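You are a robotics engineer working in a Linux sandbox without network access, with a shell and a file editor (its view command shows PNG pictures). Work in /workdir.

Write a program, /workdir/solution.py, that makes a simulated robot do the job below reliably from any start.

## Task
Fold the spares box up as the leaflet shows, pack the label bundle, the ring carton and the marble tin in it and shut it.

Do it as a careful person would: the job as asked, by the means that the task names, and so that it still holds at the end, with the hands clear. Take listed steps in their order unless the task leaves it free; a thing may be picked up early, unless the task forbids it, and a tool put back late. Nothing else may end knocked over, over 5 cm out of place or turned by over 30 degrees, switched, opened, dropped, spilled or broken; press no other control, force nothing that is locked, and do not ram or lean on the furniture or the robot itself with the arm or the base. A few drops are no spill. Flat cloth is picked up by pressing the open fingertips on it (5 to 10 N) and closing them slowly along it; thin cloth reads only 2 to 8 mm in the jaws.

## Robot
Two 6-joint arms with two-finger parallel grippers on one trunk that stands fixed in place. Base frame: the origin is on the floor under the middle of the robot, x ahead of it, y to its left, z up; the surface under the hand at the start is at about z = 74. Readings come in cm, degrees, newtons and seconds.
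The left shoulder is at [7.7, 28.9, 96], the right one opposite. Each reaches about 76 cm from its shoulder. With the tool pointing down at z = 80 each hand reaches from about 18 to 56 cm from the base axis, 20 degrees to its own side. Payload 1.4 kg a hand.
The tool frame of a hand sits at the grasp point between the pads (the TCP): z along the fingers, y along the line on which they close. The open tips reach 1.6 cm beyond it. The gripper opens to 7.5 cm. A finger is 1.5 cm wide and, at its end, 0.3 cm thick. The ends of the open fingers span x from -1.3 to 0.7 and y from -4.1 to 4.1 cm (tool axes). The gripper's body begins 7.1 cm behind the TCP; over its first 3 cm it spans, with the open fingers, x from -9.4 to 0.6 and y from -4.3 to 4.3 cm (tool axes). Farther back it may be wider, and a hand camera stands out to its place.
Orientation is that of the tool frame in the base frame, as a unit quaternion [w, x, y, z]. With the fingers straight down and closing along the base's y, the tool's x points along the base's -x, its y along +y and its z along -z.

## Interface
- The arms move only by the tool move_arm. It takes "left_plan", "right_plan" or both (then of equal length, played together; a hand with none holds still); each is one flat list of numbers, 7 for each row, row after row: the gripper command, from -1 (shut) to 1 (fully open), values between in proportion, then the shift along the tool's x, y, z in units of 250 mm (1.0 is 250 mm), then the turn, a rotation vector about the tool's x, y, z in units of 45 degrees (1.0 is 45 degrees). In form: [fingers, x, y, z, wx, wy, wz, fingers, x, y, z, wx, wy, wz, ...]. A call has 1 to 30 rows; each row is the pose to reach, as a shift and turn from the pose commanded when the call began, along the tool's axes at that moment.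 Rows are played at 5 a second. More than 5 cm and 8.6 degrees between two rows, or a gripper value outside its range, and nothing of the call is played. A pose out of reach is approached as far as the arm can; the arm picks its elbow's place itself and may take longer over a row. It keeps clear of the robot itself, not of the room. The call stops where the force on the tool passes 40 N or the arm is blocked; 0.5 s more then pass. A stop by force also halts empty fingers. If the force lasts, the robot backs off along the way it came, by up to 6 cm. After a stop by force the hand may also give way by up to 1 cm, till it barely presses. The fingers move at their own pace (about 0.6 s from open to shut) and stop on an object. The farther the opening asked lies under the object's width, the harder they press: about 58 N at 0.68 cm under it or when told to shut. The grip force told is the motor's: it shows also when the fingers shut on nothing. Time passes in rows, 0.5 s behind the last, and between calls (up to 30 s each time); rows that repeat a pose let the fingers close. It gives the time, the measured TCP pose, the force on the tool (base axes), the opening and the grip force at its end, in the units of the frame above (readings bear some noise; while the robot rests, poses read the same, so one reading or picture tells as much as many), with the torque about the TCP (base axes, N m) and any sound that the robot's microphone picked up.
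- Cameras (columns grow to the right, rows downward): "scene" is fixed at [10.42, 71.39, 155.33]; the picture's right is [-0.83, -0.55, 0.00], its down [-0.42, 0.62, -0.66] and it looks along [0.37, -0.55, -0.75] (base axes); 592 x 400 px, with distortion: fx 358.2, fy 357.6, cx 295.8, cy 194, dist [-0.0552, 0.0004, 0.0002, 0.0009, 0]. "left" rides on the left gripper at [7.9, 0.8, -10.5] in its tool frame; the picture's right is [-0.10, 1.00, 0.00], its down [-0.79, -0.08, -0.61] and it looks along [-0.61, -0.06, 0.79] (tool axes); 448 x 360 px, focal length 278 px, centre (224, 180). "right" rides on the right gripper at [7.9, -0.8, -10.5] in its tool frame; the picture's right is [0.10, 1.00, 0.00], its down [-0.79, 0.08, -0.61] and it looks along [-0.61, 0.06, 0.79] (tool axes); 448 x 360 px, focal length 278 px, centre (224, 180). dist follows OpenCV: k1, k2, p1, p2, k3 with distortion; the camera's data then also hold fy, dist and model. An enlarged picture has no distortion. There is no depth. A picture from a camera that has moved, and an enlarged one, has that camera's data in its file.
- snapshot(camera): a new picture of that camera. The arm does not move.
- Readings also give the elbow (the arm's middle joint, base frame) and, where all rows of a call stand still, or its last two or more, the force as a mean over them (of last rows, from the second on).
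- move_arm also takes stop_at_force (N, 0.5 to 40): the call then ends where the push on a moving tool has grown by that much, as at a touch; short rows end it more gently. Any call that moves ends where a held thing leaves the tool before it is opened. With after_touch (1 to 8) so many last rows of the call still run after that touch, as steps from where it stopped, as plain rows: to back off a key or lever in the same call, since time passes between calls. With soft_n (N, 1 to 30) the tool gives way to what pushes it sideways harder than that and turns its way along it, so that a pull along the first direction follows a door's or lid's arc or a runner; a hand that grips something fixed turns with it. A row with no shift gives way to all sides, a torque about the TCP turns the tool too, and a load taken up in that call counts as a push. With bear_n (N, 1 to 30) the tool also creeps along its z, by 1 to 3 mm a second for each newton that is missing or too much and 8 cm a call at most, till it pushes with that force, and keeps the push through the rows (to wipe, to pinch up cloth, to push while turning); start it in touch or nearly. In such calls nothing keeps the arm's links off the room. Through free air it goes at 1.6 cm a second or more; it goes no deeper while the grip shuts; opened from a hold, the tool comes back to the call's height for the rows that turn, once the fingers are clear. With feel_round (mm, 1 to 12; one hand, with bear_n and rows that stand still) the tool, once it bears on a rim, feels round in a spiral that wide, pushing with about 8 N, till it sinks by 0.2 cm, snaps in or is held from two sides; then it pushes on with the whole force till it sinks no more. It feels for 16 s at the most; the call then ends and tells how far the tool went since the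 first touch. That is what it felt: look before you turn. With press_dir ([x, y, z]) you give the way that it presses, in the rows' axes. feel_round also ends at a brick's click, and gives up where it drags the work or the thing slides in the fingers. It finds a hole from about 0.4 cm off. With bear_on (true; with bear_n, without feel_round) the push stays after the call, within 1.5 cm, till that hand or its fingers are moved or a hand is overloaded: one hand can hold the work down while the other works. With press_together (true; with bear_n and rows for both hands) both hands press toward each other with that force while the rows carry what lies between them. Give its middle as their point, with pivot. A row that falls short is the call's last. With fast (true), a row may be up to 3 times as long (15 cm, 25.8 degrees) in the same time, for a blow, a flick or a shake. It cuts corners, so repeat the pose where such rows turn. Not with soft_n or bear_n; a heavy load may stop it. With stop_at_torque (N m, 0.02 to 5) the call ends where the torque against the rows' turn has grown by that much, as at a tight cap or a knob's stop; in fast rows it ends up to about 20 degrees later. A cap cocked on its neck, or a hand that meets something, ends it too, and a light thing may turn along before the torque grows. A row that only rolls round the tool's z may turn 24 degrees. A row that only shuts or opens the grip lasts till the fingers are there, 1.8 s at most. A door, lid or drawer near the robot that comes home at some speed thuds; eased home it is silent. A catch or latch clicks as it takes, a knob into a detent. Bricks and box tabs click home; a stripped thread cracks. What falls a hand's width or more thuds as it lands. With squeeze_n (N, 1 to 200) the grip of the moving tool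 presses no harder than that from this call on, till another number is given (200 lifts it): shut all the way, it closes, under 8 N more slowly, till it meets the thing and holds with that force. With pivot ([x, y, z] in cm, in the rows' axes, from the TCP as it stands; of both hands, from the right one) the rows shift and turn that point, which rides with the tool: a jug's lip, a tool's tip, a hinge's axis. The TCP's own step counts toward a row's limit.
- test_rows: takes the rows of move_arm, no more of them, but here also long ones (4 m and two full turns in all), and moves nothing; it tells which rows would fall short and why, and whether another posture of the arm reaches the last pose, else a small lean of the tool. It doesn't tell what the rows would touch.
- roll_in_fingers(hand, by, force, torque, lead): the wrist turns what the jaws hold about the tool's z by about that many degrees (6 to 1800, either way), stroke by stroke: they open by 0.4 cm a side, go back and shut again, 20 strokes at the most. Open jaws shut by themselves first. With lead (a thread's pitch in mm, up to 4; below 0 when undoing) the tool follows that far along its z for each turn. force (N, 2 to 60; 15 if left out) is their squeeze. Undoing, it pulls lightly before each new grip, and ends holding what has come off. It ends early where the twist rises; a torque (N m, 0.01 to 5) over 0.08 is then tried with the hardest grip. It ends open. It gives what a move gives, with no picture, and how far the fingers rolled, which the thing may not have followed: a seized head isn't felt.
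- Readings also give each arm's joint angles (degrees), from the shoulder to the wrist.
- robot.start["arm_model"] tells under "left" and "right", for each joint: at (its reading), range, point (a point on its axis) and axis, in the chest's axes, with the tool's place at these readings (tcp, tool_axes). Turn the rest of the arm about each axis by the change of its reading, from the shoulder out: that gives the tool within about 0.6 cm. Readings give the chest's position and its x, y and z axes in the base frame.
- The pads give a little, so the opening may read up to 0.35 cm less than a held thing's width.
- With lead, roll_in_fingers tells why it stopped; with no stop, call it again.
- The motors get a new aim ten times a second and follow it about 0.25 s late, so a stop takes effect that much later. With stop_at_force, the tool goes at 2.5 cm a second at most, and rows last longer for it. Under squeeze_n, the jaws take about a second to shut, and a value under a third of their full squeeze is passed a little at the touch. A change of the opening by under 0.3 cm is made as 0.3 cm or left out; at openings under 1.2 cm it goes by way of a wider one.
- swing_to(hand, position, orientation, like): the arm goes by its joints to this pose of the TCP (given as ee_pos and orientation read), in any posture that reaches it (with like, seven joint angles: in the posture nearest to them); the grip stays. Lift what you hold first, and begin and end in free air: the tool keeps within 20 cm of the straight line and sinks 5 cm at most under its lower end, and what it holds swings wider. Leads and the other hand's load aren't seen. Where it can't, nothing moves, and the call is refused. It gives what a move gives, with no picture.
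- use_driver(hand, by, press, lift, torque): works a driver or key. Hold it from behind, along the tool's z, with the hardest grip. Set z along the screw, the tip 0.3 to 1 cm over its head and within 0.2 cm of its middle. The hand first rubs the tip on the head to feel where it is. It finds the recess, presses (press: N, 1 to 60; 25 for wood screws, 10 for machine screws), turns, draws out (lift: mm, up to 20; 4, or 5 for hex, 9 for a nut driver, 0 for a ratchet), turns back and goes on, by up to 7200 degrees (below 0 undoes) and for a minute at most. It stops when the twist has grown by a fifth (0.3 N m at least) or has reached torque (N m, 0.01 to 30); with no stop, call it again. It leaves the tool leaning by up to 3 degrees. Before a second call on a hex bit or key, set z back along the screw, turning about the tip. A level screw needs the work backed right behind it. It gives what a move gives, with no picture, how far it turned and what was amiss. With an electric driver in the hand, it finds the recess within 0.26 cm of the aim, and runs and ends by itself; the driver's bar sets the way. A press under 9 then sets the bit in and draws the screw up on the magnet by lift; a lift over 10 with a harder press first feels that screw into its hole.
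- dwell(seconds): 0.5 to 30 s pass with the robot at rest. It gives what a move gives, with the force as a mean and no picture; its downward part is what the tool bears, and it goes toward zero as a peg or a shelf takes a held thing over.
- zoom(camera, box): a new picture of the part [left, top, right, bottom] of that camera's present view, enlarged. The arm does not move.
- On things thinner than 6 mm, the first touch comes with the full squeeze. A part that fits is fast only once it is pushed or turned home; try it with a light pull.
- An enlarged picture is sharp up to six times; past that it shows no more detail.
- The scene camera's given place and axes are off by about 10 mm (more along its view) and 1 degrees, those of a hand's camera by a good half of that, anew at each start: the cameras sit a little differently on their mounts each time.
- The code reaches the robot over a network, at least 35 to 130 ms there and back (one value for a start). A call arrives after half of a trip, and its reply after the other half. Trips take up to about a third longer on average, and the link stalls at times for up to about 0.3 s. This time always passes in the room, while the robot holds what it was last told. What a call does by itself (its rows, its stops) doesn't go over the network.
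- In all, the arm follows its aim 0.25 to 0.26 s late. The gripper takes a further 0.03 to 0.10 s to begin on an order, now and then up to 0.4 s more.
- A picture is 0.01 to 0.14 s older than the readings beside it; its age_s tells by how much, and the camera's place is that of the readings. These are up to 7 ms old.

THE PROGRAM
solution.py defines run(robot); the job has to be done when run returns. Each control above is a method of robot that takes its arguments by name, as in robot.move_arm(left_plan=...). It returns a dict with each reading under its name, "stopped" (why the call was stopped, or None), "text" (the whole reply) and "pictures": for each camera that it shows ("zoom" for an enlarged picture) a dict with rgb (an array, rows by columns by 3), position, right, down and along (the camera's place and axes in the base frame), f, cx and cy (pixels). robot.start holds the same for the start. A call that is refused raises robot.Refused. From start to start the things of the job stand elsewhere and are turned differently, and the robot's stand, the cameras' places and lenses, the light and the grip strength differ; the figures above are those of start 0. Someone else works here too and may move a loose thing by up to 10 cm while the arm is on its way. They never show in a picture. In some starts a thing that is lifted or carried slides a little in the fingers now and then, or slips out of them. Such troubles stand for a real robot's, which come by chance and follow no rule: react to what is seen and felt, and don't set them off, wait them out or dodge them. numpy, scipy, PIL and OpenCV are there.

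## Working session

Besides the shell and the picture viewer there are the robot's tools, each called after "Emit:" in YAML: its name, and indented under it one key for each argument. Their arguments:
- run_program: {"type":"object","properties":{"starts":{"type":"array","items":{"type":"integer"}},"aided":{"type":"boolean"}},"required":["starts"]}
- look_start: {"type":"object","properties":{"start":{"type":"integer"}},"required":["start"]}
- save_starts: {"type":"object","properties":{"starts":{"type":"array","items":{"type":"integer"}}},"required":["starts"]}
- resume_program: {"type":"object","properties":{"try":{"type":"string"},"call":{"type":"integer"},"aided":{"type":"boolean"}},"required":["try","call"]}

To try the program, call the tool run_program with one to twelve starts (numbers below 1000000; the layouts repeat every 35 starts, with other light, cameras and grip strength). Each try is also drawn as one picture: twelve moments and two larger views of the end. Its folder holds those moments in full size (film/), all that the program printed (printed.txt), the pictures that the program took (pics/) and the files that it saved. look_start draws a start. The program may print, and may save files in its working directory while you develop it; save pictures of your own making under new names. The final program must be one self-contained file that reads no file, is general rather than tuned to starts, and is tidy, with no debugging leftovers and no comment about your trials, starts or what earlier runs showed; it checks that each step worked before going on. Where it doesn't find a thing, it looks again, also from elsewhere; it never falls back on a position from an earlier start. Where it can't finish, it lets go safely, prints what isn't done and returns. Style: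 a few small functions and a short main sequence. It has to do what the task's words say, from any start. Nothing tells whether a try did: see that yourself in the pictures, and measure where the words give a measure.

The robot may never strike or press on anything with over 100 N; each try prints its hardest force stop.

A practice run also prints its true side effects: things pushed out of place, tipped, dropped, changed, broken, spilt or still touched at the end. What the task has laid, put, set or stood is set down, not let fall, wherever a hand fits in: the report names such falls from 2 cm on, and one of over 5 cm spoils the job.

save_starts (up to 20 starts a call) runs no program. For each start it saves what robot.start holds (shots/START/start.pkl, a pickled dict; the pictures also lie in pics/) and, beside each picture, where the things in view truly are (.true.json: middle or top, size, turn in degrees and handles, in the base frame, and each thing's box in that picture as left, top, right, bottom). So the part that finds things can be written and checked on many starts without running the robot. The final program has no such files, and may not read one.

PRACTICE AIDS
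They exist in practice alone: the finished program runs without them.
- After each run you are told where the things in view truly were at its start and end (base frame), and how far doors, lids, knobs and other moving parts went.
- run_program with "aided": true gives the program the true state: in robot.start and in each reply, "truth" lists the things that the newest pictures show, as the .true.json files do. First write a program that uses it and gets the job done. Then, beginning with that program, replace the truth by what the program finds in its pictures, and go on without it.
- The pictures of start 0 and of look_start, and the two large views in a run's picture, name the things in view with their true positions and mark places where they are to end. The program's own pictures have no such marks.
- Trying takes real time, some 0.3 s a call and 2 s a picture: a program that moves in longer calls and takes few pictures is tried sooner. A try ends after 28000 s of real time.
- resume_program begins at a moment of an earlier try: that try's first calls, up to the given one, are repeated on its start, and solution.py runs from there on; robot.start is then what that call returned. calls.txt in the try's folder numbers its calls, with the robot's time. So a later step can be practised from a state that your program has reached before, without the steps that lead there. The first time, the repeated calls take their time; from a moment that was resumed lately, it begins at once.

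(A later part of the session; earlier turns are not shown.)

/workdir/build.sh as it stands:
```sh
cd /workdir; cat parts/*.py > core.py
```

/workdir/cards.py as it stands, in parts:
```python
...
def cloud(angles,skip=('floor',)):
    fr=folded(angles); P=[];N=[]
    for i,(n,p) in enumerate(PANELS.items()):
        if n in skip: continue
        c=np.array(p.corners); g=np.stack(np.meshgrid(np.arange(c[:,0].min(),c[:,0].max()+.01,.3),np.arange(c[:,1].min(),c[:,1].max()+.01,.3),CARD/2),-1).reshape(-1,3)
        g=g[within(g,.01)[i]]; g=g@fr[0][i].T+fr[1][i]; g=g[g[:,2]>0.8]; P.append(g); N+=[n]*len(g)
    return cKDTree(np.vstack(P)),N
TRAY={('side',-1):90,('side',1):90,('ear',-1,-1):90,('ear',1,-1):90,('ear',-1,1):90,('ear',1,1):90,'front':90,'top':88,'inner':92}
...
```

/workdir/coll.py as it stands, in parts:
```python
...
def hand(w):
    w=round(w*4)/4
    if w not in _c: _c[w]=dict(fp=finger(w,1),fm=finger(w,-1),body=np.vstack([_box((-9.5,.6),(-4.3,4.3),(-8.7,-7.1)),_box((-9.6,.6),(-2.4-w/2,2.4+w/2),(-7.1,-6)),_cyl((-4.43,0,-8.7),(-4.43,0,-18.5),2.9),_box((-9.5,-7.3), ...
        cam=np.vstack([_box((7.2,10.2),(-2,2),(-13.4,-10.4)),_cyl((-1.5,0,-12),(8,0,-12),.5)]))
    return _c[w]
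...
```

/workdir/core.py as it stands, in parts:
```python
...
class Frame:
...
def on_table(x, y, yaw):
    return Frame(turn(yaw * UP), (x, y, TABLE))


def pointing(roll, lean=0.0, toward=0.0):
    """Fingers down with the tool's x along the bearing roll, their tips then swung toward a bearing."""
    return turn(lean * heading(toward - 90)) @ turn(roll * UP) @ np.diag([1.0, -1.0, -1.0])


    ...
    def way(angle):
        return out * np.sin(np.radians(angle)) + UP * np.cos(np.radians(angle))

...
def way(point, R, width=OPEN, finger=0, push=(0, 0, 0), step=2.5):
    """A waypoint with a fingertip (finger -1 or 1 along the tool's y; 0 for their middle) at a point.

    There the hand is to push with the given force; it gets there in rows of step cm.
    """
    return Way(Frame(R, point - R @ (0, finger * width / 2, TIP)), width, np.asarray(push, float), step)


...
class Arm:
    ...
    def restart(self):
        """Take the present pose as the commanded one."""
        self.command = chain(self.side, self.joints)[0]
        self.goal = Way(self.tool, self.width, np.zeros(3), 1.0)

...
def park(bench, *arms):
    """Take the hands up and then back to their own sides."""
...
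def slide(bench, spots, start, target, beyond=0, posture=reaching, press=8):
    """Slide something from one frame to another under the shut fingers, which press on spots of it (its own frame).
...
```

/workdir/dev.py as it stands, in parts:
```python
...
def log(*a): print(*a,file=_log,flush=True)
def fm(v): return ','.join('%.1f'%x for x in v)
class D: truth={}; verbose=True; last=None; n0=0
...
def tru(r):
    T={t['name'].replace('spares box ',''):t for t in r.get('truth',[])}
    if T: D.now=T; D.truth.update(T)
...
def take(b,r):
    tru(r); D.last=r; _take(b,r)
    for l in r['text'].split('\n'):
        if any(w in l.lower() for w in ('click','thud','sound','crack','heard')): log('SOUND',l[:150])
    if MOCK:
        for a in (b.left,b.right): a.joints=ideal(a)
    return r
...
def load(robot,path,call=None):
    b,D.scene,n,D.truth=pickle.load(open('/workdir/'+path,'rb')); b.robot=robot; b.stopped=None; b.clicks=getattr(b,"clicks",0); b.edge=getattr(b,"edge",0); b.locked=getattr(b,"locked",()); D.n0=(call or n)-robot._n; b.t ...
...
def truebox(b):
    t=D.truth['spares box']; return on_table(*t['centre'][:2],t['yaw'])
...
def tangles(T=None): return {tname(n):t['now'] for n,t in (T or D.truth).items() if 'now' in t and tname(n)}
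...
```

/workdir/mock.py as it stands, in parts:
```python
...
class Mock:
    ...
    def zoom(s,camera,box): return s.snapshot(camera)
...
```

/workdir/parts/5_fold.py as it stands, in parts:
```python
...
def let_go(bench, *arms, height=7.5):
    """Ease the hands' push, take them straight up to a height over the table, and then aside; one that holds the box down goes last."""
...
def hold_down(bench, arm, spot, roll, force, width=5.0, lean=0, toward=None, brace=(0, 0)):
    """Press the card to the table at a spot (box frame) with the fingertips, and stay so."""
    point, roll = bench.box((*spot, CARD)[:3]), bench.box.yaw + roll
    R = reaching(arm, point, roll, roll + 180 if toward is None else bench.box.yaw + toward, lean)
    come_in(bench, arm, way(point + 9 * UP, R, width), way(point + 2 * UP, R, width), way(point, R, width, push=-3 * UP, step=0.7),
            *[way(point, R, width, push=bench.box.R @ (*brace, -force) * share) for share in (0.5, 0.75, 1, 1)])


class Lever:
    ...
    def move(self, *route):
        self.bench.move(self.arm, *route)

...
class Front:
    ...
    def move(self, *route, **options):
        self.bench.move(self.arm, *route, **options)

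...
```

View /workdir/my/a.png

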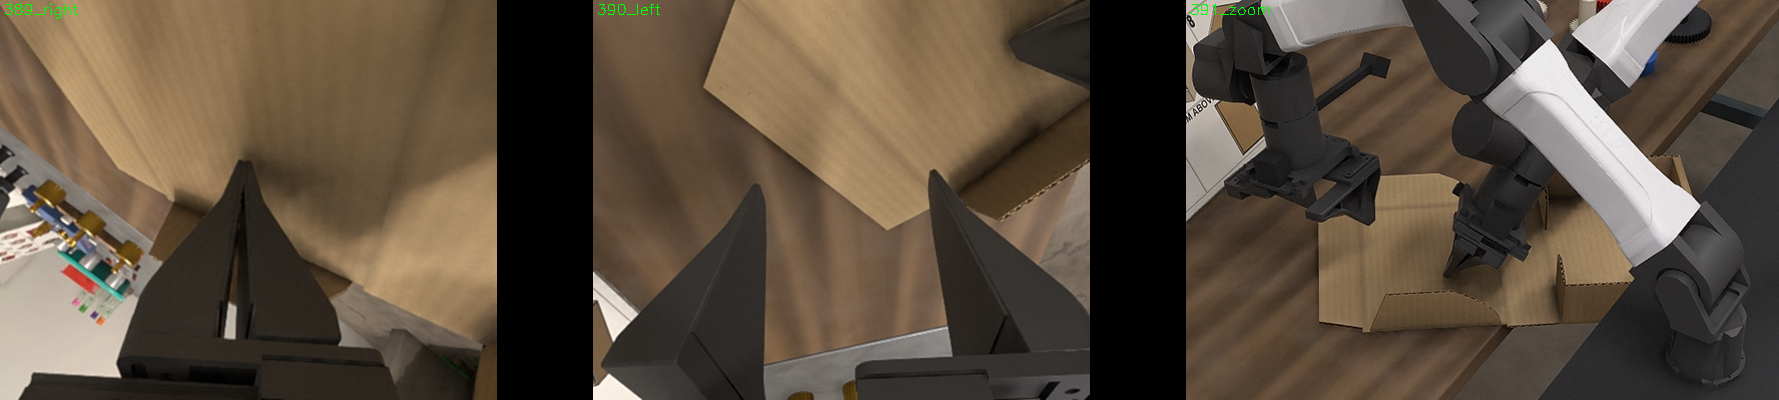

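```bash
cd /workdir; cat gaps.py | head -40; ls tmp/core_*; grep -h '"wing", 1): ((' tmp/core_1[23]*.py; cat > t94.py <<'E'
from cards import *
import dev
A={**TRAY,('wing',-1):97,('wing',1):17}
tree,N=cloud(A)
def gaps(spot,roll,lean,toward):
    R=pointing(roll,lean,toward); T=way(np.array([*spot,0.27]),R,0).tool; out={}
    for k,v in coll.hand(0).items():
        P=T(v); d,i=tree.query(P); j=d.argmin(); out[k]=(round(d[j],1),N[i[j]],P[j].round(1).tolist())
    return out
for name,h in (('w+',((0,18),295,36,62)),('w+ true',((-0.6,17.4),295,36,62)),('flap',((-3,19.5),150,35,80)),('w-',((1,19.5),190,38,80))): print(name,gaps(*h))
E
python3 t94.py
```

```text
"""per-call clearances (commanded poses, with feedforward) of a step: arm pairs / hand pairs"""
import sys,pickle,numpy as np
sys.path.insert(0,'/workdir')
import core,coll,mock,kin
from core import *
from scipy.spatial import cKDTree
def two(A,B):
    best={0:(15,'',''),1:(15,'','')}
    for k,a in A.items():
        t=cKDTree(a)
        for l,b in B.items():
            arm=int(k in coll.ARM or l in coll.ARM)
            d=t.query(b[::2],distance_upper_bound=best[arm][0]+2.1)[0].min()-2*arm
            if d<best[arm][0]: best[arm]=(d,k,l)
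    return best
def axes(P):
    L=[]
    for h in ('left','right'):
        T,_,p=chain(h,joints_for(h,Frame(P[h][1],P[h][0]))); t=np.linspace(0,1,21)[:,None]; p=np.vstack([p[:5],T(-4.43,0,-10)])
        L.append(np.vstack([p[i]+t*(p[i+1]-p[i]) for i in (1,2,3,4)]))
    D=np.linalg.norm(L[0][:,None]-L[1][None],axis=2); D[63:,63:]+=6; D[42:63,63:]+=2; D[63:,42:63]+=2; i,j=np.unravel_index(D.argmin(),D.shape)
    return D[i,j],'ufwh'[i//21]+'ufwh'[j//21]
def trace(f,box=(37.5,15,0),angles={},every=3,show=True):
    r=mock.Mock(17); b=Bench(r); b.box=on_table(*box); b.angles=dict(angles); out=[]; st={'on':False}
    def move_arm(left_plan=None,right_plan=None,**kw):
        pl={h:np.reshape(v,(-1,7)) for h,v in (('left',left_plan),('right',right_plan)) if v is not None}
        P0=dict(r.P); n=len(next(iter(pl.values()))); g={0:(15,'',''),1:(15,'','')}; lim=99; ax=(99,'')
        for i in range(n):
            for h,v in pl.items():
                p0,R0=P0[h]; r.P[h]=(p0+R0@v[i,1:4]*25,R0@turn(v[i,4:]*45)); r.w[h]=(v[i,0]+1)*3.75
            if st['on'] and (i%every==0 or i==n-1):
                x=two(*[coll.parts(h,*r.P[h],r.w[h]) for h in ('left','right')]); g={k:min(g[k],x[k]) for k in g}
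                ax=min(ax,axes(r.P)); lim=min(lim,*[leeway(h,Frame(r.P[h][1],r.P[h][0])) for h in pl])
        if st['on']:
            fr=sys._getframe(1)
            while fr.f_code.co_name in ('move','work','move_both','come_in','mb'): fr=fr.f_back
            out.append((fr.f_code.co_name[:7],g[1],g[0],lim,ax))
        return r.reply()
    r.move_arm=move_arm
    def take(reply):
tmp/core_141.py
tmp/core_142.py
w+ {'fp': (np.float64(3.2), ('wing', -1), [-6.7, 19.9, 6.6]), 'fm': (np.float64(5.2), ('wing', -1), [-5.0, 20.5, 7.6]), 'body': (np.float64(3.3), ('wing', -1), [-9.2, 17.7, 7.7]), 'cam': (np.float64(4.2), ('ear', -1, 1), [-1.5, 5.4, 6.5])}
w+ true {'fp': (np.float64(2.7), ('wing', -1), [-7.3, 19.3, 6.6]), 'fm': (np.float64(4.7), ('wing', -1), [-5.2, 19.7, 7.1]), 'body': (np.float64(3.0), ('ear', -1, 1), [-6.7, 10.3, 6.4]), 'cam': (np.float64(4.2), ('ear', -1, 1), [-2.1, 4.8, 6.5])}
flap {'fp': (np.float64(3.4), ('ear', 1, 1), [4.7, 11.0, 4.6]), 'fm': (np.float64(2.0), ('ear', 1, 1), [3.5, 9.3, 3.3]), 'body': (np.float64(1.5), ('ear', 1, 1), [3.0, 8.0, 4.4]), 'cam': (np.float64(7.1), ('ear', -1, 1), [-3.2, 11.0, 10.7])}
w- {'fp': (np.float64(7.3), ('wing', 1), [8.1, 16.4, 7.0]), 'fm': (np.float64(5.9), ('ear', 1, 1), [3.4, 13.3, 5.5]), 'body': (np.float64(3.4), ('ear', 1, 1), [5.4, 10.4, 6.9]), 'cam': (np.float64(2.3), ('ear', -1, 1), [-9.8, 9.2, 6.9])}grep: tmp/core_1[23]*.py: No such file or directory
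```

```bash
cd /workdir; python3 - <<'E'
import pickle,glob,core,sys
for p in sorted(glob.glob('runs/1[2-4][0-9]_start*/ck_fold_front.pkl')):
    try: b=pickle.load(open(p,'rb'))[0]; print(p[5:-18],round(getattr(b,'edge',-1),1),end=' | ')
    except Exception as e: print(p[5:-18],'x',end=' | ')
E
echo; sed -n '/^46[5-9] /,/^479 /p' runs/128_start9/log.txt | cut -c1-170 | tail -14
```

```text
120_start1 -1 | 121_start6 -1 | 121_start9 -1 | 125_start17 -1 | 126_start1 -1 | 126_start11 -1 | 126_start12 -1 | 126_start15 -1 | 126_start3 -1 | 126_start5 -1 | 126_start7 -1 | 126_start8 -1 | 128_start0 -1 | 128_start13 -1 | 128_start14 -1 | 128_start16 -1 | 128_start17 -1 | 128_start18 -1 | 128_start4 -1 | 128_start6 -1 | 128_start7 -1 | 128_start8 -1 | 128_start9 -1 | 135_start23 -1 | 135_start24 -1 | 135_start27 -1 | 135_start28 -1 | 139_start48 20.0 | 140_start33 33.6 | 143_start44 29.2 | 143_start46 24.8 | 143_start49 29.4 | 
467 survey m669 37.2,3.7,-3.3
468 come_in r -2.3,-7.9,2.5 e-0.3,-0.3,-0.3 F0,-2,1 w4.0 
469 come_in l 10.1,21.8,-0.3 e-0.9,-0.2,-0.6 F1,-1,20 w0.0 
470 grip r -2.1,-7.4,2.7 e-0.1,0.2,-0.1 F0,-1,0 w0.9 
471 loosen_wi r 0.2,-7.3,6.8 e0.3,0.3,-0.2 F4,4,-1 w0.9 [39.6,4.9 -2 T21] rlw=21 bw=-2
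472 let_go l 5.0,22.1,12.1 e-0.5,0.3,0.1 F4,-1,0 w0.0 [39.8,4.8 -3 T21] 
473 loosen_wi r -2.2,-7.7,2.7 e-0.2,-0.2,-0.1 F2,2,-1 w0.9 [38.5,4.4 -4] wt=90 rlw=17
474 release r -2.1,-7.7,2.7 e0.0,0.0,-0.0 F2,1,-1 w3.4 [38.6,4.4 -4] wt=90
475 let_go r -1.6,-17.5,9.5 e0.0,-0.1,-0.1 F1,3,-0 w3.4 bw=-0
478 survey m735 37.3,3.3,-4.3 w+=17(+3)
479 fold_lid_ l 11.1,19.9,12.9 e-0.1,0.2,-0.3 F-6,1,-1 w3.0 
```

```bash
cd /workdir; cat > solution.py <<'E'
import sys; sys.path.insert(0,'/workdir')
from dev import *
def true(b):
    tru(b.robot.zoom(camera='scene',box=[150,120,450,320])); b.box=b.off@truebox(b); b.angles=tangles(); log('box',fm([*truebox(b).t[:2],truebox(b).yaw]))
@guard
def run(robot):
    b=load(robot,'runs/143_start49/ck_fold_front.pkl',333); D.verbose=False
    for a in (b.left,b.right):
        a.restart(); x,y,z,w=Rotation.from_matrix(a.command.R).as_quat(); b.take(robot.swing_to(hand=a.side,position=a.command.t.tolist(),orientation=[w,x,y,z]))
    true(b); rng=np.random.default_rng(1)
    for x in (38.2,38.6,37.8,39.0,38.2,38.4):
        for k in range(4):
            if abs(b.box.t[0]-x)>0.5 or abs(b.box.t[1]-4)>1.5:
                slide(b,{b.left:(0,24,0),b.right:(0,0,0)},b.box,on_table(x,3.5,rng.uniform(-4,0)),0.5); let_go(b,b.left,b.right); true(b)
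            park(b,b.left)
            hold_down(b,b.right,(0,18),295,16,0,36,62,(3,1)); g=b.right.goal
            b.move(b.right,*[g._replace(push=g.push+np.array([4*np.sin(t),0,0])) for t in np.linspace(0,12.5,29)])
            let_go(b,b.right,height=11); true(b)
E
```

```text
(no output)
```

Emit:
resume_program:
  try: "143_start49"
  call: 333
  aided: true

```text
start 49: the program ran to its end; ended at 1504 s after 249 calls; force stops 0; side effects: none; picture: runs/145_start49/film.png
truly, at the start (base frame, cm): spares box middle [43.5, 12.6, 74.1], turned -3.0 degrees; label bundle middle [59.5, -14.6, 74.9], turned 75.0 degrees; spares box inside top [43.5, 12.8, 74.3], turned -3.0 degrees; ring carton middle [45.4, -14.7, 75.0], turned 28.0 degrees; marble tin middle [40.1, -25.0, 75.0], turned -162.0 degrees; spares box inner wall middle [42.5, -3.9, 74.1], turned to -0.0 degrees (shut 90.0, open 0.0); spares box left front ear middle [30.1, 2.8, 74.1], turned to -0.0 degrees (shut 90.0, open 0.0); spares box wall top middle [42.7, -0.9, 74.1], turned to -0.0 degrees (shut 90.0, open 0.0); spares box front wall middle [42.9, 2.0, 74.1], turned to -0.0 degrees (shut 90.0, open 0.0); spares box left side middle [30.7, 13.3, 74.1], turned to 0.0 degrees (shut 90.0, open 0.0); spindle gear middle [48.9, -28.5, 77.5], turned -90.0 degrees; big gear middle [39.4, -36.5, 77.0], turned -90.0 degrees; spares box left back ear middle [31.3, 23.8, 74.1], turned to 0.0 degrees (shut 90.0, open 0.0); spares box right front ear middle [55.6, 1.4, 74.1], turned to -0.0 degrees (shut 90.0, open 0.0); spindle gear middle [57.4, -28.5, 77.5], turned -90.0 degrees; spares box back wall middle [44.1, 23.2, 74.1], turned to -0.0 degrees (shut 90.0,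 open 0.0)
truly, at the end (base frame, cm): spares box middle [39.5, 4.5, 74.2], turned -2.0 degrees; label bundle middle [57.2, -14.9, 74.9], turned 74.0 degrees; spares box inside top [39.5, 4.6, 74.3], turned -2.0 degrees; ring carton middle [45.4, -14.7, 75.0], turned 28.0 degrees; marble tin middle [40.1, -25.0, 75.0], turned -162.0 degrees; spares box wall top middle [39.2, -3.1, 79.5], turned to 89.5 degrees (shut 90.0, open 0.0); spares box front wall middle [39.2, -3.5, 76.8], turned to 89.5 degrees (shut 90.0, open 0.0); spares box inner wall middle [39.3, -2.7, 76.9], turned to 89.7 degrees (shut 90.0, open 0.0); spares box left front ear middle [32.0, -2.9, 76.8], turned to 89.6 degrees (shut 90.0, open 0.0); spares box right front ear middle [46.5, -3.3, 76.8], turned to 89.6 degrees (shut 90.0, open 0.0); spindle gear middle [48.9, -28.5, 77.5], turned -90.0 degrees; spares box left lid wing middle [30.6, 25.7, 76.2], turned to 96.5 degrees (shut 90.0, open 0.0); spares box lid flap middle [40.3, 34.7, 74.2], turned to 0.1 degrees (shut 90.0, open 0.0); spares box left side middle [29.3, 4.8, 76.8], turned to 89.2 degrees (shut 90.0, open 0.0); spares box right side middle [49.6, 4.2, 76.8], turned to 89.2 degrees (shut 90.0, open 0.0); spares box lid middle [40.1, 25.1, 74.1], turned to 0.0 degrees (shut 90.0, open 0.0)
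truly, parts that move: spares box inner wall turns from 90 (shut) to 0 (open) degrees: -0 at the start, -1.7 to 109.9 on the way, 89.7 at the end; spares box left front ear turns from 90 (shut) to 0 (open) degrees: -0 at the start, -22.9 to 148.3 on the way, 89.6 at the end; spares box wall top turns from 90 (shut) to 0 (open) degrees: -0 at the start, -0.1 to 102.9 on the way, 89.5 at the end; spares box front wall turns from 90 (shut) to 0 (open) degrees: -0 at the start, -0.1 to 91.2 on the way, 89.5 at the end; spares box left side turns from 90 (shut) to 0 (open) degrees: 0 at the start, -4.4 to 144.6 on the way, 89.2 at the end; spares box left back ear turns from 90 (shut) to 0 (open) degrees: 0 at the start, -22.8 to 166.1 on the way, 91.5 at the end; spares box right front ear turns from 90 (shut) to 0 (open) degrees: -0 at the start, -27.8 to 156.3 on the way, 89.6 at the end; spares box back wall turns from 90 (shut) to 0 (open) degrees: -0 at the start, -2.1 to 0.1 on the way, -0 at the end
```

```bash
cd /workdir; sh build.sh; cp core.py solution.py; cp core.py tmp/core_146.py; rm -rf tmp/parts_146; cp -r parts tmp/parts_146
```

```text
(no output)
```

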